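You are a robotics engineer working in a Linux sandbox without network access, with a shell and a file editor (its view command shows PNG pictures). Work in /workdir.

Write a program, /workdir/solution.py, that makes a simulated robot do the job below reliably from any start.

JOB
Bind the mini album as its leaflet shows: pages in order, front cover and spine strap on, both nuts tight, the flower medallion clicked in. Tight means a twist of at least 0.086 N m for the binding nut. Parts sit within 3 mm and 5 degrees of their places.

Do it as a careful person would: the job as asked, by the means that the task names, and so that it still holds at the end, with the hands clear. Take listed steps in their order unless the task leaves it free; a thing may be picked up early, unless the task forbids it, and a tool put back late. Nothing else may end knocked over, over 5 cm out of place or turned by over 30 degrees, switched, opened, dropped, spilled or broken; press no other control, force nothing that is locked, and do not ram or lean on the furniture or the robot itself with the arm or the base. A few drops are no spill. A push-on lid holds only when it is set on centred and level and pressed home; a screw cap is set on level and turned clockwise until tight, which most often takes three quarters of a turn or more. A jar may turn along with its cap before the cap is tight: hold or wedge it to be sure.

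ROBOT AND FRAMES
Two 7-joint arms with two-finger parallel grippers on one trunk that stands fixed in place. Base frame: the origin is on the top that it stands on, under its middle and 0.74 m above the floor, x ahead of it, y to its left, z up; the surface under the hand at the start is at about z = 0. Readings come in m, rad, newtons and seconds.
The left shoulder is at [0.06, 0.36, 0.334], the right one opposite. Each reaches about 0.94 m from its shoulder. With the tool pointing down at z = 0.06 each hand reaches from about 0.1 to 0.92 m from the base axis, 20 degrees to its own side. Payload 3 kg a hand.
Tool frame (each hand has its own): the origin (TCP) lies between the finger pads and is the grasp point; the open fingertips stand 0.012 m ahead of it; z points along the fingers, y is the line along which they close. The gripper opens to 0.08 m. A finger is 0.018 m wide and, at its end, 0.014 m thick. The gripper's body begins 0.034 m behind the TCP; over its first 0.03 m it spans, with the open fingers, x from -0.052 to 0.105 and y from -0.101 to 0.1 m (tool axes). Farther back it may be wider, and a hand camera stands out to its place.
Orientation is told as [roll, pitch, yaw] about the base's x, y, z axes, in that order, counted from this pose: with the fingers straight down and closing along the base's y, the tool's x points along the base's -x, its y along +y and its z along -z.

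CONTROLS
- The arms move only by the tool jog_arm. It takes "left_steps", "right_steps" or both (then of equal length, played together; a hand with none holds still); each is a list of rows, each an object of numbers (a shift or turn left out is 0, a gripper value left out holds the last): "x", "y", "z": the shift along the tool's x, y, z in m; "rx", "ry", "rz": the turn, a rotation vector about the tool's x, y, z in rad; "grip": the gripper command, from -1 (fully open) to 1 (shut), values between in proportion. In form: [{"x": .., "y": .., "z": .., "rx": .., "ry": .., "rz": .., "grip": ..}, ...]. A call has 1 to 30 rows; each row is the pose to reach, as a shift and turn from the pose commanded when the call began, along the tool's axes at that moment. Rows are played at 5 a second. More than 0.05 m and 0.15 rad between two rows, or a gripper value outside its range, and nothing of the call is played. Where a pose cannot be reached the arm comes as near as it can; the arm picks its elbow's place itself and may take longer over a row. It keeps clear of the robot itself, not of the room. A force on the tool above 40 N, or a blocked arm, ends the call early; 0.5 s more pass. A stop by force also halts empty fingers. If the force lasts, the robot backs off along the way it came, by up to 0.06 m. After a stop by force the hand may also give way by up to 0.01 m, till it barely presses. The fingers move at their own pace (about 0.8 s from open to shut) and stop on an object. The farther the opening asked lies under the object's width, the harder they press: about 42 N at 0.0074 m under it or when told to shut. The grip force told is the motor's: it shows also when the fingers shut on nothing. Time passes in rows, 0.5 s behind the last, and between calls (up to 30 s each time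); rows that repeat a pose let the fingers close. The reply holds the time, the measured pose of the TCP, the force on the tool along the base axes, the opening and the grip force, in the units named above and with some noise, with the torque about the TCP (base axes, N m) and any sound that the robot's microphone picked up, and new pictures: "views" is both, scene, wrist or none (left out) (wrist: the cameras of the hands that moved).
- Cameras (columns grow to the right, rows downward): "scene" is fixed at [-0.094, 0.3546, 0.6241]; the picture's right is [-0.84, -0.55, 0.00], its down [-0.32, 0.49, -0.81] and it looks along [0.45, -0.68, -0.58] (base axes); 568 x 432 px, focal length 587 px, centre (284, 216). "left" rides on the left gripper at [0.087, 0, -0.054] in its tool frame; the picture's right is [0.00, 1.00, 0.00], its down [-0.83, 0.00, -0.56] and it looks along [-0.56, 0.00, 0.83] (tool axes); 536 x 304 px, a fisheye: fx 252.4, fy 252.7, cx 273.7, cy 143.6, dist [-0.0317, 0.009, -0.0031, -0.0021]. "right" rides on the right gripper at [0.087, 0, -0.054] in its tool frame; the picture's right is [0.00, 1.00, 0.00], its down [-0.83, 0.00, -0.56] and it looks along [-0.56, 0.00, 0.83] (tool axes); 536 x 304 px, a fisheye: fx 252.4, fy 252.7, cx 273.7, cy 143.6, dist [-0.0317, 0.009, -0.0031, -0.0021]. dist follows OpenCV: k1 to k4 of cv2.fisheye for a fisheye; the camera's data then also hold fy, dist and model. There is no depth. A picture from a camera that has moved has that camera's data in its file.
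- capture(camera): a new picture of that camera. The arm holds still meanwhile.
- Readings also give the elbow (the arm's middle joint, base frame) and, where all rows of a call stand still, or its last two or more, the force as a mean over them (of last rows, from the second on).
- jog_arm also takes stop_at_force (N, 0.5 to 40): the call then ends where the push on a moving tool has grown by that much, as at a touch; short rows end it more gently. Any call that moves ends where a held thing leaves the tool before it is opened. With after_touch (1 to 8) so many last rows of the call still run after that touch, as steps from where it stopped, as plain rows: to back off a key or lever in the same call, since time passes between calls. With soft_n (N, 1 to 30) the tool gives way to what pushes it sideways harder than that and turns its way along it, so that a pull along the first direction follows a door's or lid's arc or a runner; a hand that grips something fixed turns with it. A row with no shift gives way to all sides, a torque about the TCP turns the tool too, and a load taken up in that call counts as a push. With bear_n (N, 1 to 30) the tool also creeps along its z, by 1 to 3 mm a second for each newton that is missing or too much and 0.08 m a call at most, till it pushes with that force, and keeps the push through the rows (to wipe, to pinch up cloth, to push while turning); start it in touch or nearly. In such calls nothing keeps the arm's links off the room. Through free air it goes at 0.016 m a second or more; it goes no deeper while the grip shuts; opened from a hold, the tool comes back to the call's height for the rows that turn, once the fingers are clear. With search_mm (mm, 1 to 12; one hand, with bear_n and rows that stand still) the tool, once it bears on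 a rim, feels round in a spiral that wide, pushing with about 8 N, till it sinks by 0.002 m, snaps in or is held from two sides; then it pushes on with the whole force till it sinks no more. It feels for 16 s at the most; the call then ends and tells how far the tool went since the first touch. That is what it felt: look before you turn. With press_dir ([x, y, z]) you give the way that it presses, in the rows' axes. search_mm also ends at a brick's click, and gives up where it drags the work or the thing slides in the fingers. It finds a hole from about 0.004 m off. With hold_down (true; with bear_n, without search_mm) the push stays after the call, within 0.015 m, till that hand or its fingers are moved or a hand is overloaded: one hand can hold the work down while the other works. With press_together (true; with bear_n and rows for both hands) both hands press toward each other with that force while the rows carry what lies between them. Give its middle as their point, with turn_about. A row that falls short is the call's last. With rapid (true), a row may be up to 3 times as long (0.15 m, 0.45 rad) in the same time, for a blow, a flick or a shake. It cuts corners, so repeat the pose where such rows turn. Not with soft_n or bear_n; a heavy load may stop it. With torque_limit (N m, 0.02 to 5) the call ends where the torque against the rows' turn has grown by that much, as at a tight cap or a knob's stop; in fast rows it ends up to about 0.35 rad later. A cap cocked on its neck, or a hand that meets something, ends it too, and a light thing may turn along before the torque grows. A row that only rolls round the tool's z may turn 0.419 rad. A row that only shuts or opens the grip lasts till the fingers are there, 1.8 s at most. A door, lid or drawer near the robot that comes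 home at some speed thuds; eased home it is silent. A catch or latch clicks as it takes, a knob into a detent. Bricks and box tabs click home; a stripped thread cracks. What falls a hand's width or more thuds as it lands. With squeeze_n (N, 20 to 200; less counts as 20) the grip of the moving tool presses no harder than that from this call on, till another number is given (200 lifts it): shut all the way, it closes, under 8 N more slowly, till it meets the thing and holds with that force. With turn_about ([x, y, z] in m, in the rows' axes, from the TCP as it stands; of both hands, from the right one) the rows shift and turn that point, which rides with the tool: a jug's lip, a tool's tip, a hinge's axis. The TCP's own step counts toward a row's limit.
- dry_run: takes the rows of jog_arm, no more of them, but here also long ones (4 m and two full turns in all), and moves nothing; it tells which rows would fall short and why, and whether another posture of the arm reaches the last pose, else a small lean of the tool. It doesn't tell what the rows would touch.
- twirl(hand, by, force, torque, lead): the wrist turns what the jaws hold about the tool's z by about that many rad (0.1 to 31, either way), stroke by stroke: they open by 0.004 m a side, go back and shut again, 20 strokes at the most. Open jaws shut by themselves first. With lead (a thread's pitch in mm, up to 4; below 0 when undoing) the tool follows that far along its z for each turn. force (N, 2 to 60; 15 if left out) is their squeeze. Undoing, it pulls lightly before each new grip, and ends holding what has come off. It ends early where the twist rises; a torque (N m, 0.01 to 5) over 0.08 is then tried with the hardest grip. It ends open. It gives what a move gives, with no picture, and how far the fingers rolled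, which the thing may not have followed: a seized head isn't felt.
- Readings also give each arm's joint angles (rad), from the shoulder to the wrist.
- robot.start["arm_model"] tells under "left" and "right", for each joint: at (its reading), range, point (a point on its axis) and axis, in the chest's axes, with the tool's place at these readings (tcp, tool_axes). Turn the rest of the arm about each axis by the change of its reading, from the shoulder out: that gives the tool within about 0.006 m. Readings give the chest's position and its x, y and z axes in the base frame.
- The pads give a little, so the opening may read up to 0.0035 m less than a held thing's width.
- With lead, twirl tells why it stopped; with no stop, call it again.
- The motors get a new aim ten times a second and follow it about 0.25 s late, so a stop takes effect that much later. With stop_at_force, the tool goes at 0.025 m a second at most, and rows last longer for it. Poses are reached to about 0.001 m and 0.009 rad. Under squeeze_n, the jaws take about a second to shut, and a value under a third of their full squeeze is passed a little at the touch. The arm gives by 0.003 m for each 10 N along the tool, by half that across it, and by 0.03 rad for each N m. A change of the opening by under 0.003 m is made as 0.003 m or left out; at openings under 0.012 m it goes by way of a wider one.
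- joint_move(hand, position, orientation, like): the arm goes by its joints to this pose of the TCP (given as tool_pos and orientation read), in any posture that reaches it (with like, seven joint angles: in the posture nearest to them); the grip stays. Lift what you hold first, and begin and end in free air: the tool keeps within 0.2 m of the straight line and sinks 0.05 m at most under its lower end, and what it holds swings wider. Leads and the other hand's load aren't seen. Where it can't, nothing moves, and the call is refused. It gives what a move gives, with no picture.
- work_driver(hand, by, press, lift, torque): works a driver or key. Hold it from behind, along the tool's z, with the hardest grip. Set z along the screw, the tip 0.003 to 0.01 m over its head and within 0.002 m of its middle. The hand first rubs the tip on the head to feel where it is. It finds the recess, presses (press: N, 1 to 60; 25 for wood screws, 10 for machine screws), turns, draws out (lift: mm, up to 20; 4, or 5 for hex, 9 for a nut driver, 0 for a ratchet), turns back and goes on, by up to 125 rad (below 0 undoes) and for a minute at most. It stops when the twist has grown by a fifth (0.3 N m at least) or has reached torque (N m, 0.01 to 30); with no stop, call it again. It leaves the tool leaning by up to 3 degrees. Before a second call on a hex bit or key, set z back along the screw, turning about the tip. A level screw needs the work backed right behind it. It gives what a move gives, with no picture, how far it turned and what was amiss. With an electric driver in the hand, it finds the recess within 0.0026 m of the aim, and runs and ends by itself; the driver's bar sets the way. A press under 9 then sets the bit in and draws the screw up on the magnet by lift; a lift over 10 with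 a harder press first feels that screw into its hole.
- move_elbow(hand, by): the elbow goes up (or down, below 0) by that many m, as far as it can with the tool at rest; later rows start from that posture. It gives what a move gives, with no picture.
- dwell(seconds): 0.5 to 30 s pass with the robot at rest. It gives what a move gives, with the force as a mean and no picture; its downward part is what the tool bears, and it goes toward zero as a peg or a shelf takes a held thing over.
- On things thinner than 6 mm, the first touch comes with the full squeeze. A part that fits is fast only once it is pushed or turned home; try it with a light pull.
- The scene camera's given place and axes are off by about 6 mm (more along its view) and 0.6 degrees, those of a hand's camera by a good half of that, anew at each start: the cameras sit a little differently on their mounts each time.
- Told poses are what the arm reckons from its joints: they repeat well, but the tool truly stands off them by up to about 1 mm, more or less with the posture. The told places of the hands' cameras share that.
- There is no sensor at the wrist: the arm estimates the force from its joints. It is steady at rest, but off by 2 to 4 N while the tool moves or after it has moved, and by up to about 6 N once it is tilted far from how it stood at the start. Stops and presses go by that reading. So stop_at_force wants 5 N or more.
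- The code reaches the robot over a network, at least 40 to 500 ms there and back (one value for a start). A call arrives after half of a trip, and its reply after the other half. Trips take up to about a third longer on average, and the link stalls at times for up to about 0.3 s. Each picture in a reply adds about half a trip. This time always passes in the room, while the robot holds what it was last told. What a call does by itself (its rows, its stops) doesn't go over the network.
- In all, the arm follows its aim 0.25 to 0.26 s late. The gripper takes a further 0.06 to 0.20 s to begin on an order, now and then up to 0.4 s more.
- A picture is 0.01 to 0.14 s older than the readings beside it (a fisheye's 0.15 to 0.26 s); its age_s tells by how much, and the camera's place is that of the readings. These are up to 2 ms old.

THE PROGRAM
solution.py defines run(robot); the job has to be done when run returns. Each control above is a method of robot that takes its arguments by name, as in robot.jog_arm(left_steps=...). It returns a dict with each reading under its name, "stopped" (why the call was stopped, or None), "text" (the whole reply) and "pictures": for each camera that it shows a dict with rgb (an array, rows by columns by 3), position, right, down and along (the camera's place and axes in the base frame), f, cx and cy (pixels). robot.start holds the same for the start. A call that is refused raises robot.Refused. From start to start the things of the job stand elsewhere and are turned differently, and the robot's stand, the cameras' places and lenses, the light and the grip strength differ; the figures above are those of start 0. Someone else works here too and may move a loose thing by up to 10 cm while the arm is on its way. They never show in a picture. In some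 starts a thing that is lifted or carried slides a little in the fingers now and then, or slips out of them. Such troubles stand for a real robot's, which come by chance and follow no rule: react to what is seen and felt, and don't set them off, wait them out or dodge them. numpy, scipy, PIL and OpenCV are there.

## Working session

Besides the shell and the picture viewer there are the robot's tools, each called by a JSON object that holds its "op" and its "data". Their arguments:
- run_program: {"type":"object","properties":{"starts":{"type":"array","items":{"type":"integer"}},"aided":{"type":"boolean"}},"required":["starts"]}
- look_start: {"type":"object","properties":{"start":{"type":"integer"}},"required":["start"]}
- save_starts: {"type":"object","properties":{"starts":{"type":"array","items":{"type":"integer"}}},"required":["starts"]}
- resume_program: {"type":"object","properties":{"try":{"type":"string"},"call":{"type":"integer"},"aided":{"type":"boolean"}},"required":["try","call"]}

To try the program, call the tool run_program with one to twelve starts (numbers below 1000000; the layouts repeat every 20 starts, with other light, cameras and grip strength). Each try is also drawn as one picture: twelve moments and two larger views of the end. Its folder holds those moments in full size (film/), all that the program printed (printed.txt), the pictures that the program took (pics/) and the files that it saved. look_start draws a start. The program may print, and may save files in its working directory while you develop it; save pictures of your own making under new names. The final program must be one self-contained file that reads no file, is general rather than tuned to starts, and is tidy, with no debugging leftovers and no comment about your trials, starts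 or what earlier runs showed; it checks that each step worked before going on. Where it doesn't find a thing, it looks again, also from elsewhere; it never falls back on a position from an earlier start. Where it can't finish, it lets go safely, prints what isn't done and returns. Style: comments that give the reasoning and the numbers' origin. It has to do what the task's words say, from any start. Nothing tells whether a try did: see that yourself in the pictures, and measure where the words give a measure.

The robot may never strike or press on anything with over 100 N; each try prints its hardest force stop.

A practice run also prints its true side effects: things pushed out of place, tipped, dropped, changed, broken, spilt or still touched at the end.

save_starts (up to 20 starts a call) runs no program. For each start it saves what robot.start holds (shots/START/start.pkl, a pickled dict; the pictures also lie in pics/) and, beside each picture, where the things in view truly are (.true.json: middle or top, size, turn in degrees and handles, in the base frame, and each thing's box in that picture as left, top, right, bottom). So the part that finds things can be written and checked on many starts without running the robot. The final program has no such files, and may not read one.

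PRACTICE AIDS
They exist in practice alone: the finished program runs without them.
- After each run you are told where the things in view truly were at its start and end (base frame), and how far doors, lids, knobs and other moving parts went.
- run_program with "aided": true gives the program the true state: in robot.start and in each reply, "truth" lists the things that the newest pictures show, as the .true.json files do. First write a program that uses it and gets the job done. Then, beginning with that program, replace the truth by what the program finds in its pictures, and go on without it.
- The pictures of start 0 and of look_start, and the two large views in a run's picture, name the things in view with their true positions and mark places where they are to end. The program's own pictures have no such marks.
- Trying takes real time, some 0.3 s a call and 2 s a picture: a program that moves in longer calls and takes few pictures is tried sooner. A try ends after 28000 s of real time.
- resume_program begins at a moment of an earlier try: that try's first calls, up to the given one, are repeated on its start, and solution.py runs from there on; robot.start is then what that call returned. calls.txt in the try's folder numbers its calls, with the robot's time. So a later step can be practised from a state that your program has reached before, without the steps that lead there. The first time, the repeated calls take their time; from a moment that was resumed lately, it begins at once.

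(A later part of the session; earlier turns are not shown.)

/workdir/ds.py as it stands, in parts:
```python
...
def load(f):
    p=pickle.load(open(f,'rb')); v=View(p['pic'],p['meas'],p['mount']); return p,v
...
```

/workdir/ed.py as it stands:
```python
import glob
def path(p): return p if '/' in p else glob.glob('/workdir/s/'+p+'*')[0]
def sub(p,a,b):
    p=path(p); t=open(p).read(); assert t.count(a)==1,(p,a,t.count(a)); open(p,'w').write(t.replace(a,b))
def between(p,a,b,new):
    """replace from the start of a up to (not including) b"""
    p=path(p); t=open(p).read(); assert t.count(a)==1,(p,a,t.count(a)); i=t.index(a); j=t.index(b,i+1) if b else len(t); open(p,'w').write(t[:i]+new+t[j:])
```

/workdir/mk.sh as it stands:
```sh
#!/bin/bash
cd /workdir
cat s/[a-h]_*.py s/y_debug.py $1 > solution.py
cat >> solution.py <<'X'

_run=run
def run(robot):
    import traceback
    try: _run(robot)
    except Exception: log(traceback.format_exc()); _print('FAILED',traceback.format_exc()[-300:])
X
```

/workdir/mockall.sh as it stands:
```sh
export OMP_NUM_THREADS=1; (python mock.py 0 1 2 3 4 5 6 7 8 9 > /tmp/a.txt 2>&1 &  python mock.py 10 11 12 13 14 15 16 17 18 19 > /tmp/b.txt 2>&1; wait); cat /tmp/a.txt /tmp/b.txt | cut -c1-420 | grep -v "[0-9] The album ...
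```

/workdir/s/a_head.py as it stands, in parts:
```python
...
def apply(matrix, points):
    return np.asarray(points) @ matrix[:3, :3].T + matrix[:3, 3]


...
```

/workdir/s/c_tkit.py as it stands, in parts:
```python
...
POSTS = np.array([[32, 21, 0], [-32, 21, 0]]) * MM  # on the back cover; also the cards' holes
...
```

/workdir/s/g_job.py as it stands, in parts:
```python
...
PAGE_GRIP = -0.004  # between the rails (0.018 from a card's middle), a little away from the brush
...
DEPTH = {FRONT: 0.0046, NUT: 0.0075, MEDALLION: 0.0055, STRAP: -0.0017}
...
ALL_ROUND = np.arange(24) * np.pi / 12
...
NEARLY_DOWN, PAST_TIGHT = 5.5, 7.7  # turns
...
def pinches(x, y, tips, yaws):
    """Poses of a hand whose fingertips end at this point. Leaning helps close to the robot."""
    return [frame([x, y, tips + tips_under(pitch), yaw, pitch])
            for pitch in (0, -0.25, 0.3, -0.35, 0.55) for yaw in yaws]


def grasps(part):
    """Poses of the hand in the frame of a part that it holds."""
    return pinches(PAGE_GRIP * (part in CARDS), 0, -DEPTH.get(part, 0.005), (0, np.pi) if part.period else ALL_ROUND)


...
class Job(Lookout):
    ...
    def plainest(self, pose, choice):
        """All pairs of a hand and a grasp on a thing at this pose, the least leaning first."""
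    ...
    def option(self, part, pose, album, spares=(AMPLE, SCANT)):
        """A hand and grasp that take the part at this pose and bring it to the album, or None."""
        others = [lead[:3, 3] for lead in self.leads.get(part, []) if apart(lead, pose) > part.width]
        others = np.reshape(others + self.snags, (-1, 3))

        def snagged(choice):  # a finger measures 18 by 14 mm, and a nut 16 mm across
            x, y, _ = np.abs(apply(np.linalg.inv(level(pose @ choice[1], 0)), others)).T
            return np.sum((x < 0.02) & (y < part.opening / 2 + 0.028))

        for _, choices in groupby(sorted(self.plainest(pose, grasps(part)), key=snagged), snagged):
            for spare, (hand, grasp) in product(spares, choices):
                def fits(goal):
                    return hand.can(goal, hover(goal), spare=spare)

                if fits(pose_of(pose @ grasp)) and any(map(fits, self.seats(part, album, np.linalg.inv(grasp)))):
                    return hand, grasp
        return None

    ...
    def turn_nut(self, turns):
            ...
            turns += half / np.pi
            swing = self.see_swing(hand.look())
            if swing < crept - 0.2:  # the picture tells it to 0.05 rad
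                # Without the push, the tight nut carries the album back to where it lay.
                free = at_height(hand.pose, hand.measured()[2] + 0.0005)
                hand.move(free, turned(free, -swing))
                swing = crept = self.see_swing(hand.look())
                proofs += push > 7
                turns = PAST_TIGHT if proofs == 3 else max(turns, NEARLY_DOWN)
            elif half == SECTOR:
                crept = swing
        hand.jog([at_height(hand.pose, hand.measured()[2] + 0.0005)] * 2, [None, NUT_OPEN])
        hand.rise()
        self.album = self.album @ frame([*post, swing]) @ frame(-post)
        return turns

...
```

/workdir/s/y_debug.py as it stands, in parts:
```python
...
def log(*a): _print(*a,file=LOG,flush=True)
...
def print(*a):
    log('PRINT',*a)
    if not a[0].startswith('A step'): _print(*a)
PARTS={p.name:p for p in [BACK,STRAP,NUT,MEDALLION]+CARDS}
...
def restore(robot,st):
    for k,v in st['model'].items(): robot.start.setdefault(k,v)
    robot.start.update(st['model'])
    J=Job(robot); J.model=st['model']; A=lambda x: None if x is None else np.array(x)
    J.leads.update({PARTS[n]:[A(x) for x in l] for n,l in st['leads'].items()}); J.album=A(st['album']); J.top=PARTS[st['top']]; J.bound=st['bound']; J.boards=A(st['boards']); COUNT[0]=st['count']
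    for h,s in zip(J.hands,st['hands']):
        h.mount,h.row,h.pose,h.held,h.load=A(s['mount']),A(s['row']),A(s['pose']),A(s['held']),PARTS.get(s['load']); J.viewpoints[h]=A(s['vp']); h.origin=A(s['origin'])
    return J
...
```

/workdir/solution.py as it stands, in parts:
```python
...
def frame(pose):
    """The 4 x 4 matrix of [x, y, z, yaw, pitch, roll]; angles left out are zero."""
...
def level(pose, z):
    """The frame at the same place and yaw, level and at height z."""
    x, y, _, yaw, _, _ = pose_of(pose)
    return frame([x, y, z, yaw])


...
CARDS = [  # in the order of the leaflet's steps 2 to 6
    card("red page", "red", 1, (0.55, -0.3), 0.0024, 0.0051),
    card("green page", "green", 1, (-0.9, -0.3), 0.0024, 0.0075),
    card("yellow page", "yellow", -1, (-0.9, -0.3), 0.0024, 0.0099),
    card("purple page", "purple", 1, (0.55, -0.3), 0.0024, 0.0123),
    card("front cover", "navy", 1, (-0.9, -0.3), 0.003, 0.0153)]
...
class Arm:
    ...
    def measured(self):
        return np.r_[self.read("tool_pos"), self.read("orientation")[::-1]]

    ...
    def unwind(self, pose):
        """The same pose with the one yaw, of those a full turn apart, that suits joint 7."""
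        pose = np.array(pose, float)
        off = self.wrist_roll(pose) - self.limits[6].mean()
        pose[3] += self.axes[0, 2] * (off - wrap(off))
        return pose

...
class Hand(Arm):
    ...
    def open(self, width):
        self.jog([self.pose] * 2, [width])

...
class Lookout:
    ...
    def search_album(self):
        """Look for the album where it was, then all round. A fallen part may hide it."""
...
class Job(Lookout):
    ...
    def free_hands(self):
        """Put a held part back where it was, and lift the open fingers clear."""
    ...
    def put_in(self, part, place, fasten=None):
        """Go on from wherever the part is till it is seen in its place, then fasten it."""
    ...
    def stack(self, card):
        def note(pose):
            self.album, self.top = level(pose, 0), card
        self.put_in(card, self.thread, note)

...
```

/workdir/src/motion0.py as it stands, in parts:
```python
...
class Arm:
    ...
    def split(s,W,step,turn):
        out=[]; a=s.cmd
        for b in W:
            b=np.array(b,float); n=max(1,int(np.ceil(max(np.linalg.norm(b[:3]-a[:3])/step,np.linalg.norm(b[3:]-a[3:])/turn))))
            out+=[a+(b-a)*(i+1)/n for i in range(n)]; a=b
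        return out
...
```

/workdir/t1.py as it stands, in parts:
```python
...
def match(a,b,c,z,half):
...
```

View /tmp/o.png

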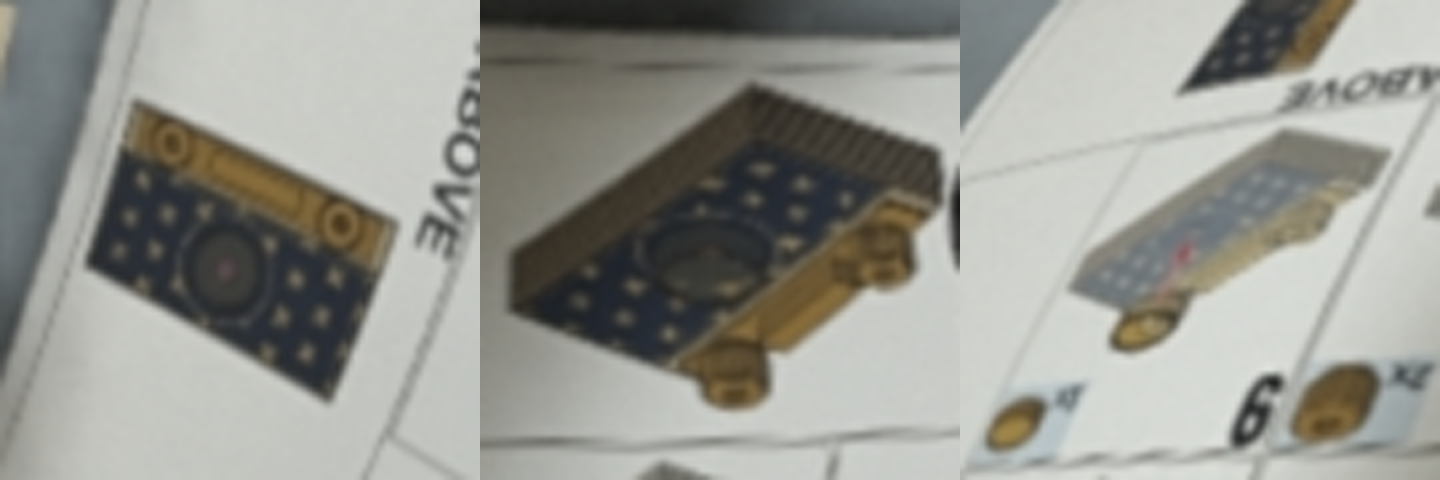

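```bash
cd /workdir && cat > s/z_10.py <<'EOF'

def run(robot):
    st,name=min(STATES,key=lambda s:abs(s[0]['at']-robot.start['time']))
    J=restore(robot,st); part=PARTS[name]
    for h in J.hands: h.reading=robot.dwell(seconds=.5); h.pose=h.unwind(h.measured()); h.load=None
    h=min(J.hands,key=lambda h:h.pose[2])
    J.leads[part][0]=level(frame(h.pose),part.thickness)
    J.search_album()
    J.stack(part) if part in CARDS else J.put_in(part,J.thread)
    J.free_hands()
EOF
cat > res2.py <<'EOF'
import sys,json,re,subprocess
S=[]
for a in sys.argv[1:]:
    run,cp,name=a.split(':'); d='runs/'+run; st=json.load(open(f'{d}/cp_{cp}.json')); t=None
    for l in open(d+'/log.txt'):
        m=re.match(r'  v\d+ t(\d+)',l)
        if m: t=float(m[1])
        if l.startswith('LANDED '+name): break
    c=min((l for l in open(d+'/calls.txt') if 'dwell' in l),key=lambda l:abs(float(l.split()[1])-t)); st['at']=float(c.split()[1]); print(run,c.strip())
    S.append((st,name))
subprocess.run(['./mk.sh','s/z_10.py']); open('solution.py','a').write('\nSTATES=%r\n'%S)
EOF
python res2.py "056_start401:survey:red page" "056_start415:red:green page" "056_start410:red:green page" "056_start400:front:spine strap" "056_start411:front:spine strap" "056_start405:front:spine strap"
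```

```text
056_start401 88 155.8 s dwell
056_start415 162 273.6 s dwell
056_start410 388 624.1 s dwell
056_start400 537 744.1 s dwell
056_start411 485 657.0 s dwell
056_start405 485 592.1 s dwell
```

{"op": "resume_program", "data": {"try": "056_start401", "call": 88, "aided": true}}

```text
start 401: the program ran to its end; ended at 299 s after 106 calls; force stops 0; side effects: none; picture: runs/058_start401/film.png
truly, at the start (base frame, m): album back cover middle [0.266, -0.117, 0.012], turned 78.0 degrees; album page middle [0.438, -0.301, 0.017], turned -88.0 degrees; album page middle [0.429, 0.051, 0.017], turned -88.0 degrees; album page middle [0.436, -0.213, 0.017], turned -88.0 degrees; album page middle [0.431, -0.037, 0.017], turned -88.0 degrees; album front cover middle [0.434, -0.125, 0.018], turned -88.0 degrees; spine strap middle [0.234, 0.051, 0.021], turned -83.0 degrees; binding nut middle [0.178, -0.249, 0.014], turned 83.0 degrees; binding nut middle [0.208, -0.284, 0.014], turned 105.0 degrees; flower medallion middle [0.241, 0.001, 0.02], turned -83.0 degrees; brush glue middle [0.445, 0.17, 0.068], turned -90.0 degrees; album leaflet middle [0.625, -0.049, 0.133], turned -92.0 degrees; navy card back middle [0.452, 0.24, 0.019], turned -90.0 degrees; inked core middle [0.38, 0.17, 0.02], turned -90.0 degrees; right layer board middle [0.375, 0.205, 0.022], turned -90.0 degrees; picture disc middle [0.38, 0.24, 0.019], turned -90.0 degrees
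truly, at the end (base frame, m): album back cover middle [0.266, -0.117, 0.012], turned 78.0 degrees; album page middle [0.266, -0.117, 0.004], turned 78.0 degrees; album page middle [0.429, 0.05, 0.017], turned -88.0 degrees; album page middle [0.436, -0.213, 0.017], turned -88.0 degrees; album page middle [0.431, -0.038, 0.017], turned -88.0 degrees; album front cover middle [0.434, -0.126, 0.018], turned -88.0 degrees; spine strap middle [0.234, 0.051, 0.021], turned -83.0 degrees; binding nut middle [0.178, -0.249, 0.014], turned 83.0 degrees; binding nut middle [0.208, -0.284, 0.014], turned 105.0 degrees; flower medallion middle [0.241, 0.001, 0.02], turned -83.0 degrees; trim board middle [0.238, 0.025, 0.008], turned -83.0 degrees; nut board middle [0.201, -0.26, 0.004], turned -75.0 degrees; page board middle [0.434, -0.126, 0.008], turned -88.0 degrees; glass cabochon middle [0.3, 0.17, 0.018], turned -90.0 degrees; inked core middle [0.38, 0.17, 0.02], turned -90.0 degrees; brush glue middle [0.445, 0.17, 0.068], turned -90.0 degrees
```

{"op": "resume_program", "data": {"try": "056_start415", "call": 162, "aided": true}}

```text
start 415: the program ran to its end; ended at 410 s after 96 calls; force stops 0; side effects: none; picture: runs/059_start415/film.png
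truly, at the start (base frame, m): album back cover middle [0.292, -0.173, 0.012], turned -95.0 degrees; album page middle [0.436, -0.34, 0.017], turned -90.0 degrees; album page middle [0.438, 0.012, 0.017], turned -90.0 degrees; album page middle [0.436, -0.252, 0.017], turned -90.0 degrees; album page middle [0.437, -0.076, 0.017], turned -90.0 degrees; album front cover middle [0.437, -0.164, 0.018], turned -90.0 degrees; spine strap middle [0.153, -0.031, 0.021], turned -86.0 degrees; binding nut middle [0.197, -0.255, 0.014], turned 109.0 degrees; binding nut middle [0.204, -0.305, 0.014], turned 39.0 degrees; flower medallion middle [0.166, -0.071, 0.018], turned 80.0 degrees; album leaflet middle [0.613, -0.113, 0.133], turned -86.0 degrees; brush glue middle [0.445, 0.17, 0.068], turned -90.0 degrees; page board middle [0.437, -0.164, 0.008], turned -90.0 degrees; nut board middle [0.213, -0.297, 0.004], turned -65.0 degrees; inked core middle [0.38, 0.17, 0.02], turned -90.0 degrees; navy card back middle [0.452, 0.24, 0.019], turned -90.0 degrees
truly, at the end (base frame, m): album back cover middle [0.293, -0.173, 0.012], turned -95.0 degrees; album page middle [0.292, -0.173, 0.007], turned -95.0 degrees; album page middle [0.434, -0.252, 0.017], turned -89.0 degrees; album page middle [0.438, -0.077, 0.017], turned -91.0 degrees; album front cover middle [0.437, -0.164, 0.018], turned -90.0 degrees; spine strap middle [0.153, -0.031, 0.021], turned -86.0 degrees; binding nut middle [0.197, -0.255, 0.014], turned 109.0 degrees; binding nut middle [0.204, -0.305, 0.014], turned 39.0 degrees; flower medallion middle [0.166, -0.071, 0.018], turned 80.0 degrees; nut board middle [0.213, -0.297, 0.004], turned -65.0 degrees; page board middle [0.437, -0.164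, 0.008], turned -90.0 degrees; trim board middle [0.154, -0.057, 0.008], turned -86.0 degrees; album leaflet middle [0.613, -0.113, 0.133], turned -86.0 degrees; glass cabochon middle [0.3, 0.17, 0.018], turned -90.0 degrees; inked core middle [0.38, 0.17, 0.02], turned -90.0 degrees; brush glue middle [0.445, 0.17, 0.068], turned -90.0 degrees
```

{"op": "resume_program", "data": {"try": "056_start411", "call": 485, "aided": true}}

```text
start 411: the program ran to its end; ended at 1426 s after 523 calls; force stops 0; side effects: none; picture: runs/060_start411/film.png
truly, at the start (base frame, m): album back cover middle [0.187, -0.067, 0.012], turned -115.0 degrees; album page middle [0.36, -0.269, 0.017], turned -91.0 degrees; album page middle [0.368, 0.083, 0.017], turned -91.0 degrees; album page middle [0.362, -0.181, 0.017], turned -91.0 degrees; album page middle [0.366, -0.005, 0.017], turned -91.0 degrees; album front cover middle [0.364, -0.093, 0.018], turned -91.0 degrees; spine strap middle [0.165, 0.085, 0.021], turned -82.0 degrees; binding nut middle [0.168, -0.246, 0.014], turned -87.0 degrees; binding nut middle [0.195, -0.286, 0.014], turned 109.0 degrees; flower medallion middle [0.172, 0.035, 0.02], turned -82.0 degrees; brush glue middle [0.395, 0.22, 0.068], turned -90.0 degrees; album leaflet middle [0.558, -0.119, 0.133], turned -83.0 degrees; navy card back middle [0.402, 0.29, 0.019], turned -90.0 degrees; inked core middle [0.33, 0.22, 0.02], turned -90.0 degrees; right layer board middle [0.325, 0.255, 0.022], turned -90.0 degrees; picture disc middle [0.33, 0.29, 0.019], turned -90.0 degrees
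truly, at the end (base frame, m): album back cover middle [0.16, -0.093, 0.012], turned -115.0 degrees; album page middle [0.16, -0.093, 0.004], turned -115.0 degrees; album page middle [0.16, -0.093, 0.007], turned -115.0 degrees; album page middle [0.16, -0.093, 0.009], turned -114.0 degrees; album page middle [0.16, -0.093, 0.011], turned -115.0 degrees; album front cover middle [0.16, -0.093, 0.014], turned -115.0 degrees; spine strap middle [0.169, -0.074, 0.02], turned -115.0 degrees; binding nut middle [0.168, -0.246, 0.014], turned -87.0 degrees; binding nut middle [0.195, -0.286, 0.014], turned 109.0 degrees; flower medallion middle [0.172, 0.035, 0.02], turned -83.0 degrees; trim board middle [0.168, 0.059, 0.008], turned -83.0 degrees; nut board middle [0.186, -0.262, 0.004], turned -71.0 degrees; page board middle [0.364, -0.093, 0.008], turned -91.0 degrees; glass cabochon middle [0.25, 0.22, 0.018], turned -90.0 degrees; inked core middle [0.33, 0.22, 0.02], turned -90.0 degrees; album leaflet middle [0.558, -0.119, 0.133], turned -83.0 degrees
```

```bash
cd /workdir; grep "PRINT\|^close_in\|^drag\|^slide\|^shut" runs/060_start411/log.txt | cut -c1-210
```

```text
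close_in spine strap False
close_in fallen spine strap ('left', [0.0, 0.0], [177.5, -14.9, 6.3, -141.6, 0.0, 0.0], ('T', [176.0, -17.0, 5.0], 3002, 110, [-2.0, 13.0]))
PRINT A step did not work out: the fingers have no room round the fallen spine strap
close_in spine strap False
close_in fallen spine strap ('left', [0.0, 0.0], [176.6, -14.8, 6.8, -141.6, 0.0, 0.0], ('T', [176.0, -17.0, 5.0], 3002, 110, [-2.0, 13.0]))
shut [163.0, -38.2, 30.9, -141.0, 5.0, -6.0] 0.0032 30.9 [-1.4, -2.2, 1.6]
slide [164.3, -89.3, -408.1]
PRINT A step did not work out: the fingers have no room round the fallen spine strap
close_in spine strap False
close_in fallen spine strap ('left', [0.0, 0.0], [176.5, -14.9, 6.2, -141.6, 0.0, 0.0], ('T', [176.0, -17.0, 5.0], 3002, 110, [-2.0, 13.0]))
drag fallen spine strap [176.5, -14.9, 6.2, -141.6, 0.0, 0.0] [198.9, -28.7, 6.5, -141.6, 0.0, 0.0]
PRINT A step did not work out: the fingers have no room round the fallen spine strap
close_in spine strap False
close_in fallen spine strap ('left', [0.0, 0.0], [188.7, -26.8, 6.0, 0.0, 0.0, 0.0], ('T', [188.0, -29.0, 5.0], -3142, 110, [-2.0, 13.0]))
shut [189.2, -27.3, 13.3, 3.0, 5.0, -2.0] 0.0085 19.6 [0.0, -0.8, -1.1]
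PRINT A step did not work out: the spine strap had fallen over
close_in spine strap False
close_in fallen spine strap ('left', [0.0, 0.0], [155.8, -106.6, 22.5, -701.6, 0.0, 0.0], ('T', [154.0, -106.0, 21.0], 2461, 110, [13.0, 29.0]))
shut [155.6, -106.6, 29.6, -700.0, -4.0, -2.0] 0.0085 22.0 [0.6, -2.1, -0.4]
PRINT A step did not work out: the spine strap had fallen over
close_in spine strap False
close_in fallen spine strap False
close_in spine strap False
close_in fallen spine strap False
close_in spine strap False
close_in fallen spine strap False
close_in spine strap False
close_in fallen spine strap ('left', [0.0, 0.0], [152.4, -110.9, 18.4, -701.6, 0.0, 0.0], ('T', [150.0, -110.0, 21.0], 2461, 110, [13.0, 29.0]))
shut [152.4, -111.3, 27.5, -707.0, 4.0, -7.0] 0.0085 22.7 [-0.9, -1.7, 0.2]
PRINT A step did not work out: the spine strap had fallen over
close_in spine strap False
close_in fallen spine strap False
close_in spine strap False
close_in fallen spine strap ('left', [0.0, 0.0], [119.0, -137.0, 7.5, -461.6, 0.0, 0.0], ('T', [120.0, -136.0, 5.0], 2653, 110, [-2.0, 13.0]))
shut [119.4, -137.1, 14.9, -463.0, 4.0, -7.0] 0.0085 22.1 [0.0, -1.5, -0.6]
PRINT A step did not work out: the spine strap had fallen over
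close_in spine strap ('left', [0.0, 0.0], [145.4, -115.0, 17.8, -706.0, 0.0, 0.0], ('T', [146.0, -115.0, 20.0], -698, 0, [15.0, 25.0]))
shut [145.6, -114.7, 31.2, -712.0, -7.0, 0.0] 0.0069 26.7 [-1.1, -1.0, 0.3]
```

{"op": "resume_program", "data": {"try": "056_start410", "call": 388, "aided": true}}

```text
start 410: the program ran to its end; ended at 2742 s after 1412 calls; force stops 0; side effects: none; picture: runs/061_start410/film.png
truly, at the start (base frame, m): album back cover middle [0.259, -0.169, 0.012], turned -88.0 degrees; album page middle [0.409, -0.333, 0.017], turned -90.0 degrees; album page middle [0.409, 0.019, 0.017], turned -90.0 degrees; album page middle [0.409, -0.245, 0.017], turned -90.0 degrees; album page middle [0.409, -0.069, 0.017], turned -90.0 degrees; album front cover middle [0.409, -0.157, 0.018], turned -90.0 degrees; spine strap middle [0.263, -0.023, 0.021], turned -69.0 degrees; binding nut middle [0.214, -0.291, 0.014], turned 121.0 degrees; binding nut middle [0.24, -0.334, 0.014], turned 121.0 degrees; flower medallion middle [0.281, -0.07, 0.02], turned -69.0 degrees; brush glue middle [0.445, 0.12, 0.068], turned -90.0 degrees; inked core middle [0.38, 0.12, 0.02], turned -90.0 degrees; navy card back middle [0.452, 0.19, 0.019], turned -90.0 degrees; right layer board middle [0.375, 0.155, 0.022], turned -90.0 degrees; album leaflet middle [0.609, -0.24, 0.133], turned -87.0 degrees; picture disc middle [0.38, 0.19, 0.019], turned -90.0 degrees
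truly, at the end (base frame, m): album back cover middle [0.276, -0.214, 0.012], turned -97.0 degrees; album page middle [0.276, -0.214, 0.004], turned -97.0 degrees; album page middle [0.301, -0.228, 0.007], turned -99.0 degrees; album page middle [0.409, -0.245, 0.017], turned -90.0 degrees; album page middle [0.409, -0.069, 0.017], turned -90.0 degrees; album front cover middle [0.409, -0.157, 0.018], turned -90.0 degrees; spine strap middle [0.263, -0.023, 0.021], turned -69.0 degrees; binding nut middle [0.214, -0.291, 0.014], turned 121.0 degrees; binding nut middle [0.24, -0.334, 0.014], turned 121.0 degrees; flower medallion middle [0.281, -0.07, 0.02], turned -69.0 degrees; nut board middle [0.227, -0.313, 0.004], turned -59.0 degrees; page board middle [0.409, -0.157, 0.008], turned -90.0 degrees; trim board middle [0.272, -0.048, 0.008], turned -69.0 degrees; album leaflet middle [0.609, -0.24, 0.133], turned -87.0 degrees; inked core middle [0.38, 0.12, 0.02], turned -90.0 degrees; brush glue middle [0.445, 0.12, 0.068], turned -90.0 degrees
FAILED elf.thread, note)
    ~~~~~~~~~~~^^^^^^^^^^^^^^^^^^^^^^^^^
  File "solution.py", line 1816, in g
    r=f(self,*a,**k); log(name,*show(self,r,*a)); return r
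  File "solution.py", line 1596, in put_in
    raise Trouble("too many attempts have failed")
<run_path>.Trouble: too many attempts have failed
```

{"op": "resume_program", "data": {"try": "056_start405", "call": 485, "aided": true}}

```text
start 405: the program ran to its end; ended at 1916 s after 1042 calls; force stops 1, the hardest at 40 N; side effects: album strap is still touched; picture: runs/062_start405/film.png
truly, at the start (base frame, m): album back cover middle [0.189, -0.06, 0.012], turned -102.0 degrees; album page middle [0.329, -0.326, 0.017], turned -88.0 degrees; album page middle [0.314, 0.026, 0.017], turned -88.0 degrees; album page middle [0.325, -0.238, 0.017], turned -88.0 degrees; album page middle [0.318, -0.062, 0.017], turned -88.0 degrees; album front cover middle [0.321, -0.15, 0.018], turned -88.0 degrees; spine strap middle [0.134, 0.087, 0.021], turned -93.0 degrees; flower medallion middle [0.132, 0.037, 0.02], turned -93.0 degrees; album leaflet middle [0.511, -0.019, 0.133], turned -93.0 degrees; brush glue middle [0.345, 0.22, 0.068], turned -90.0 degrees; navy card back middle [0.352, 0.29, 0.019], turned -90.0 degrees; page board middle [0.321, -0.15, 0.008], turned -88.0 degrees; inked core middle [0.28, 0.22, 0.02], turned -90.0 degrees; right layer board middle [0.275, 0.255, 0.022], turned -90.0 degrees
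truly, at the end (base frame, m): album back cover middle [0.189, -0.066, 0.012], turned -100.0 degrees; album page middle [0.189, -0.066, 0.004], turned -100.0 degrees; album page middle [0.339, 0.021, 0.017], turned -88.0 degrees; album page middle [0.333, -0.237, 0.017], turned -91.0 degrees; album page middle [0.336, -0.061, 0.017], turned -91.0 degrees; album front cover middle [0.202, -0.023, 0.016], turned -92.0 degrees; spine strap middle [0.206, 0.089, 0.053], turned -93.0 degrees; binding nut middle [0.108, -0.16, 0.014], turned 84.0 degrees; binding nut middle [0.097, -0.195, 0.014], turned -125.0 degrees; flower medallion middle [0.14, 0.071, 0.02], turned -71.0 degrees; trim board middle [0.132, 0.094, 0.008], turned -71.0 degrees; glass cabochon middle [0.2, 0.22, 0.018], turned -90.0 degrees; inked core middle [0.28, 0.22, 0.02], turned -90.0 degrees; right layer board middle [0.275, 0.255, 0.022], turned -90.0 degrees; brush glue middle [0.345, 0.22, 0.068], turned -90.0 degrees; brass bezel middle [0.21, 0.29, 0.012], turned -90.0 degrees
FAILED                                    ~~~~~~~~^^^^^^^^^^^^^^^
  File "solution.py", line 1816, in g
    r=f(self,*a,**k); log(name,*show(self,r,*a)); return r
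  File "solution.py", line 1596, in put_in
    raise Trouble("too many attempts have failed")
<run_path>.Trouble: too many attempts have failed
```

```bash
cd /workdir; cp tidy_v1.py solution.py; grep "PRINT\|^close_in\|^drag\|^slide\|^shut" runs/061_start410/log.txt | cut -c1-200 | head -40; echo; head -12 runs/062_start405/log.txt | cut -c1-200
```

```text
drag green page [248.2, -173.1, 17.6, 20.8, -3.9, 379.5] [248.0, -192.7, 2.4, 21.7, 0.0, 0.0]
close_in green page ('left', [0.0, 0.0], [248.8, -186.0, 7.4, 13.8, 0.0, 0.0], ('T', [249.0, -186.0, 7.0], 17, 0, [6.0, 8.0]))
shut [244.9, -186.2, 17.7, 16.0, -2.0, 2.0] 0.062 16.7 [0.7, 0.6, 1.0]
PRINT A step did not work out: the fingers missed the green page
close_in green page ('left', [0.0, 0.0], [247.3, -188.8, 7.5, 6.4, 0.0, 0.0], ('T', [247.0, -189.0, 7.0], 0, 0, [6.0, 8.0]))
shut [243.4, -188.8, 18.1, 7.0, 0.0, 0.0] 0.0619 18.4 [-1.0, 2.1, 2.3]
drag green page [247.3, -188.8, 7.5, 6.4, 0.0, 0.0] [266.0, -189.8, 2.4, 0.7, 0.0, 0.0]
PRINT A step did not work out: the fingers missed the green page
close_in green page ('left', [0.0, 0.0], [265.1, -189.7, 7.5, 4.2, 0.0, 0.0], ('T', [265.0, -190.0, 7.0], 0, 0, [6.0, 8.0]))
shut [261.6, -190.0, 18.4, 0.0, 0.0, -1.0] 0.0618 19.0 [-0.3, 0.9, 0.1]
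PRINT A step did not work out: the fingers missed the green page
close_in green page ('left', [0.0, 0.0], [264.7, -191.2, 8.1, 1.7, 0.0, 0.0], ('T', [265.0, -191.0, 7.0], 0, 0, [6.0, 8.0]))
shut [260.4, -191.5, 17.5, 5.0, 2.0, 0.0] 0.0619 17.9 [-1.1, -0.2, 1.8]
drag green page [264.7, -191.2, 8.1, 1.7, 0.0, 0.0] [283.7, -191.7, 2.4, 8.6, 0.0, 0.0]
PRINT A step did not work out: the fingers missed the green page
close_in green page ('left', [0.0, 0.0], [284.0, -192.1, 7.5, 11.3, 0.0, 0.0], ('T', [284.0, -192.0, 7.0], 17, 0, [6.0, 8.0]))
shut [280.0, -191.8, 18.7, 10.0, 4.0, -4.0] 0.0618 18.4 [0.8, 1.4, 0.6]
PRINT A step did not work out: the fingers missed the green page
close_in green page ('left', [0.0, 0.0], [282.3, -194.2, 7.4, -5.8, 0.0, 0.0], ('T', [282.0, -194.0, 7.0], 0, 0, [6.0, 8.0]))
shut [278.6, -194.6, 18.3, -3.0, -4.0, -3.0] 0.0619 18.5 [0.4, 0.1, 1.3]
drag green page [282.3, -194.2, 7.4, -5.8, 0.0, 0.0] [291.2, -214.6, 2.4, 1.8, 0.0, 0.0]
PRINT A step did not work out: the fingers missed the green page
close_in green page ('left', [0.0, 0.0], [292.0, -214.4, 7.2, 2.7, 0.0, 0.0], ('T', [291.0, -214.0, 7.0], 0, 0, [5.0, 8.0]))
shut [287.9, -214.6, 18.1, 0.0, -2.0, 4.0] 0.0618 19.2 [0.8, 0.2, 1.8]
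PRINT A step did not work out: the fingers missed the green page
close_in green page ('left', [0.0, 0.0], [289.9, -216.1, 7.7, -22.1, 0.0, 0.0], ('T', [290.0, -216.0, 7.0], -17, 0, [6.0, 8.0]))
shut [286.0, -216.2, 18.3, -21.0, 0.0, 3.0] 0.0618 18.4 [-0.3, -0.5, 2.0]
drag green page [289.9, -216.1, 7.7, -22.1, 0.0, 0.0] [299.2, -197.5, 2.4, -43.6, 0.0, 0.0]
PRINT A step did not work out: the fingers missed the green page
close_in green page ('left', [0.0, 0.0], [298.5, -196.9, 7.7, -32.8, 0.0, 0.0], ('T', [298.0, -197.0, 7.0], -35, 0, [5.0, 8.0]))
shut [294.3, -196.9, 18.3, -31.0, -2.0, 3.0] 0.0618 18.0 [0.4, 0.3, -0.1]
PRINT A step did not work out: the fingers missed the green page
close_in green page ('left', [0.0, 0.0], [298.2, -195.9, 7.1, -43.6, 0.0, 0.0], ('T', [298.0, -196.0, 7.0], -35, 0, [6.0, 8.0]))
shut [294.7, -195.7, 18.2, -47.0, -5.0, -5.0] 0.0617 18.6 [0.3, 1.8, 0.7]
drag green page [298.2, -195.9, 7.1, -43.6, 0.0, 0.0] [297.2, -227.9, 2.4, -67.3, 0.0, 0.0]
PRINT A step did not work out: the fingers missed the green page
close_in green page ('left', [0.0, 0.0], [297.7, -227.8, 7.1, -66.7, 0.0, 0.0], ('T', [297.0, -228.0, 7.0], -70, 0, [6.0, 8.0]))
shut [294.2, -228.0, 18.3, -72.0, 2.0, -4.0] 0.0617 18.3 [1.6, -0.2, 1.0]
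PRINT A step did not work out: the fingers missed the green page
close_in green page ('left', [0.0, 0.0], [296.2, -229.7, 7.5, -83.1, 0.0, 0.0], ('T', [296.0, -230.0, 7.0], -87, 0, [6.0, 8.0]))

  JOG True  [210.1, -57.0, 65.0, -0.0, 0.0, 0.0] [209.6, -57.1, 64.8, -3.0, -2.0, 0.0] [-0.2, -1.8, -1.5] ['head pan, tilt: [-0.175, 1.056]']
  v081 t610 right [209.6, -57.1, 64.8, -5.0, -2.0, 0.0] q3 -0.00 open 0.022 F [-0.2, -1.8, -1.5] Mz 0.08 g 0.1
see_album False [190.1, -57.0, -176.3] share 0.34 ('T', [188.0, -59.0, 12.0], -192, 0, [0.0, 24.0])
  JOG True  [190.1, -57.0, 65.0, 0.0, 0.0, 0.0] [189.8, -56.2, 64.5, -5.0, -2.0, 2.0] [1.4, -0.5, 0.0] ['head pan, tilt: [-0.175, 1.056]']
  v082 t613 right [189.9, -56.3, 64.5, -5.0, -2.0, 0.0] q3 0.01 open 0.022 F [1.4, -0.5, 0.0] Mz 0.03 g 0.1
see_album False [190.1, -57.0, -176.3] share 0.44 ('T', [188.0, -59.0, 12.0], -192, 0, [0.0, 24.0])
  JOG True  [210.1, -7.0, 65.0, -0.0, 0.0, 0.0] [209.7, -6.9, 64.6, -5.0, 0.0, 0.0] [-0.1, -2.1, 0.7] ['head pan, tilt: [-0.175, 1.056]']
  v083 t616 right [209.7, -7.0, 64.7, -5.0, -2.0, 0.0] q3 0.01 open 0.022 F [-0.1, -2.1, 0.7] Mz 0.02 g 0.0
see_album True [327.1, -154.3, 51.1] share 0.75 ('T', [188.0, -59.0, 12.0], -192, 0, [0.0, 24.0])
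  JOG True  [210.1, -7.0, 105.0, -0.0, 0.0, 0.0] [210.1, -7.0, 104.6, -5.0, -2.0, 2.0] [-0.7, -0.1, 0.2] ['head pan, tilt: [-0.175, 1.056]']
  JOG True  [400.0, -360.0, 500.0, 0.0, 0.0, 0.0] [399.4, -360.0, 499.6, -4.0, -2.0, 3.0] [0.0, -1.4, -0.7] ['head pan, tilt: [-0.175, 1.056]']
  SWING right [400.0, -360.0, 500.0, 0.0, 0.0, 0.0] q3 -0.003
```

```bash
cd /workdir && cp -r s s_v1 && cat > /tmp/e3.py <<'EOF'
from ed import *
f='s/g_job.py'
sub(f,'''def grasps(part):
    """Poses of the hand in the frame of a part that it holds."""
    return pinches(PAGE_GRIP * (part in CARDS), 0, -DEPTH.get(part, 0.005), (0, np.pi) if part.period else ALL_ROUND)
''','''def grasps(part, posts):
    """Poses of the hand in the frame of a part that it holds; the posts are given in that frame.

    Round a card that has fallen on to the album, the 18 mm wide fingers have to miss the posts.
    """
    near = posts[np.abs(posts[:, 1]) < part.opening / 2 + 0.016, 0]
    free = [x for x in (PAGE_GRIP, 0.014, -0.014) if np.all(np.abs(near - x) > 0.0125)]
    x = (free or [PAGE_GRIP])[0] if part in CARDS else 0
    return pinches(x, 0, -DEPTH.get(part, 0.005), (0, np.pi) if part.period else ALL_ROUND)
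''')
sub(f,'''        for _, choices in groupby(sorted(self.plainest(pose, grasps(part)), key=snagged), snagged):
''','''        posts = apply(np.linalg.inv(pose) @ self.album, POSTS)
        for _, choices in groupby(sorted(self.plainest(pose, grasps(part, posts)), key=snagged), snagged):
''')
sub(f,'''                turns = PAST_TIGHT if proofs == 3 else max(turns, NEARLY_DOWN)
''','''                turns = PAST_TIGHT if proofs == 3 else max(turns, NEARLY_DOWN)
                print(f"Nut {self.bound + 1} carries the album round at a twist of about {0.016 * push:.2f} N m.")
''')
EOF
PYTHONPATH=. python /tmp/e3.py; grep -n "grasps(" s/*.py; cat >> s/z_10.py <<'EOF'
_p2=print; N=[0]
def print(*a):
    _p2(*a); N[0]+=1
    if N[0]>2: raise SystemError('enough')
EOF
bash mockall.sh | cut -c1-200 | grep -v "^L[0-9]* [0-9]*s elbow [-0-9.]* Nut 1[^|]*| Nut 2[^|]*| The album is bound"; python res2.py "056_start410:red:green page"
```

```text
s/g_job.py:36:def grasps(part, posts):
s/g_job.py:102:        for _, choices in groupby(sorted(self.plainest(pose, grasps(part, posts)), key=snagged), snagged):
L0 3s elbow -0.412 slide [0.02, -0.0, 0.0] | Nut 1 carries the album round at a twist of about 0.16 N m. | Nut 2 carries the album round at a twist of about 0.16 N m. | The album is bound.
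L8 2s elbow -0.370 NOIK[ 0.27 -0.05  0.06 -1.17 -0.25  0.  ] | Nut 1 carries the album round at a twist of about 0.16 N m. | Nut 2 carries the album round at a twist of about 0.16 N m. | The album is 
L14 7s elbow -0.460 slide [0.1, 0.04, 0.0] | Nut 1 carries the album round at a twist of about 0.16 N m. | Nut 2 carries the album round at a twist of about 0.16 N m. | The album is bound.
056_start410 388 624.1 s dwell
```

```bash
cd /workdir && cat > /tmp/e4.py <<'EOF'
from ed import *
sub('s/g_job.py','''                turns = PAST_TIGHT if proofs == 3 else max(turns, NEARLY_DOWN)
                print(f"Nut {self.bound + 1} carries the album round at a twist of about {0.016 * push:.2f} N m.")
''','''                turns = PAST_TIGHT if proofs == 3 else max(turns, NEARLY_DOWN)
                if proofs == 3:
                    print(f"Nut {self.bound + 1} is tight at about {0.016 * push:.2f} N m.")
''')
EOF
PYTHONPATH=. python /tmp/e4.py; cat s/[a-h]_*.py > tidy_v2.py; awk 'length>120{print FNR": "length}' tidy_v2.py; diff tidy_v1.py tidy_v2.py; python res2.py "056_start410:red:green page"
```

```text
1185,1187c1185,1193
< def grasps(part):
<     """Poses of the hand in the frame of a part that it holds."""
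<     return pinches(PAGE_GRIP * (part in CARDS), 0, -DEPTH.get(part, 0.005), (0, np.pi) if part.period else ALL_ROUND)
---
> def grasps(part, posts):
>     """Poses of the hand in the frame of a part that it holds; the posts are given in that frame.
> 
>     Round a card that has fallen on to the album, the 18 mm wide fingers have to miss the posts.
>     """
>     near = posts[np.abs(posts[:, 1]) < part.opening / 2 + 0.016, 0]
>     free = [x for x in (PAGE_GRIP, 0.014, -0.014) if np.all(np.abs(near - x) > 0.0125)]
>     x = (free or [PAGE_GRIP])[0] if part in CARDS else 0
>     return pinches(x, 0, -DEPTH.get(part, 0.005), (0, np.pi) if part.period else ALL_ROUND)
1244c1250,1251
<         for _, choices in groupby(sorted(self.plainest(pose, grasps(part)), key=snagged), snagged):
---
>         posts = apply(np.linalg.inv(pose) @ self.album, POSTS)
>         for _, choices in groupby(sorted(self.plainest(pose, grasps(part, posts)), key=snagged), snagged):
1741a1749,1750
>                 if proofs == 3:
>                     print(f"Nut {self.bound + 1} is tight at about {0.016 * push:.2f} N m.")
056_start410 388 624.1 s dwell
```

{"op": "resume_program", "data": {"try": "056_start410", "call": 388, "aided": true}}

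```text
start 410: the program ran to its end; ended at 812 s after 121 calls; force stops 0; side effects: none; picture: runs/063_start410/film.png
truly, at the start (base frame, m): album back cover middle [0.259, -0.169, 0.012], turned -88.0 degrees; album page middle [0.409, -0.333, 0.017], turned -90.0 degrees; album page middle [0.409, 0.019, 0.017], turned -90.0 degrees; album page middle [0.409, -0.245, 0.017], turned -90.0 degrees; album page middle [0.409, -0.069, 0.017], turned -90.0 degrees; album front cover middle [0.409, -0.157, 0.018], turned -90.0 degrees; spine strap middle [0.263, -0.023, 0.021], turned -69.0 degrees; binding nut middle [0.214, -0.291, 0.014], turned 121.0 degrees; binding nut middle [0.24, -0.334, 0.014], turned 121.0 degrees; flower medallion middle [0.281, -0.07, 0.02], turned -69.0 degrees; brush glue middle [0.445, 0.12, 0.068], turned -90.0 degrees; inked core middle [0.38, 0.12, 0.02], turned -90.0 degrees; navy card back middle [0.452, 0.19, 0.019], turned -90.0 degrees; right layer board middle [0.375, 0.155, 0.022], turned -90.0 degrees; album leaflet middle [0.609, -0.24, 0.133], turned -87.0 degrees; picture disc middle [0.38, 0.19, 0.019], turned -90.0 degrees
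truly, at the end (base frame, m): album back cover middle [0.213, -0.171, 0.012], turned -87.0 degrees; album page middle [0.214, -0.172, 0.004], turned -87.0 degrees; album page middle [0.214, -0.171, 0.007], turned -88.0 degrees; album page middle [0.409, -0.245, 0.017], turned -90.0 degrees; album page middle [0.409, -0.069, 0.017], turned -90.0 degrees; album front cover middle [0.409, -0.157, 0.018], turned -90.0 degrees; spine strap middle [0.263, -0.023, 0.021], turned -69.0 degrees; binding nut middle [0.214, -0.291, 0.014], turned 121.0 degrees; binding nut middle [0.24, -0.334, 0.014], turned 121.0 degrees; flower medallion middle [0.281, -0.07, 0.02], turned -69.0 degrees; trim board middle [0.272, -0.048, 0.008], turned -69.0 degrees; nut board middle [0.227, -0.313, 0.004], turned -59.0 degrees; page board middle [0.409, -0.157, 0.008], turned -90.0 degrees; glass cabochon middle [0.3, 0.12, 0.018], turned -90.0 degrees; inked core middle [0.38, 0.12, 0.02], turned -90.0 degrees; right layer board middle [0.375, 0.155, 0.022], turned -90.0 degrees
```

```bash
cd /workdir && cp tidy_v2.py solution.py; grep "PRINT\|^close_in\|^drag\|^slide\|^shut" runs/063_start410/log.txt | cut -c1-200 | head
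```

```text
drag green page [248.0, -172.9, 18.0, 21.1, -2.8, 381.0] [247.9, -192.7, 2.4, 21.0, 0.0, 0.0]
drag green page [247.7, -191.5, 17.0, 21.5, -5.0, 361.1] [247.3, -171.3, 2.4, 21.8, 0.0, 0.0]
drag green page [247.2, -170.3, 16.8, 41.2, -2.3, 359.3] [247.7, -190.2, 2.4, 40.4, 0.0, 0.0]
close_in green page False
close_in green page ('left', [0.0, 0.0], [248.9, -179.0, 7.8, 38.5, 0.0, 0.0], ('T', [249.0, -179.0, 7.0], 35, 0, [6.0, 8.0]))
shut [263.5, -178.4, 17.4, 42.0, 0.0, 2.0] 0.0572 16.0 [0.1, 1.4, 0.2]
close_in green page ('left', [0.0, 0.0], [213.8, -171.1, 7.5, 42.7, 0.0, 0.0], ('T', [214.0, -171.0, 7.0], 35, 0, [6.0, 8.0]))
```

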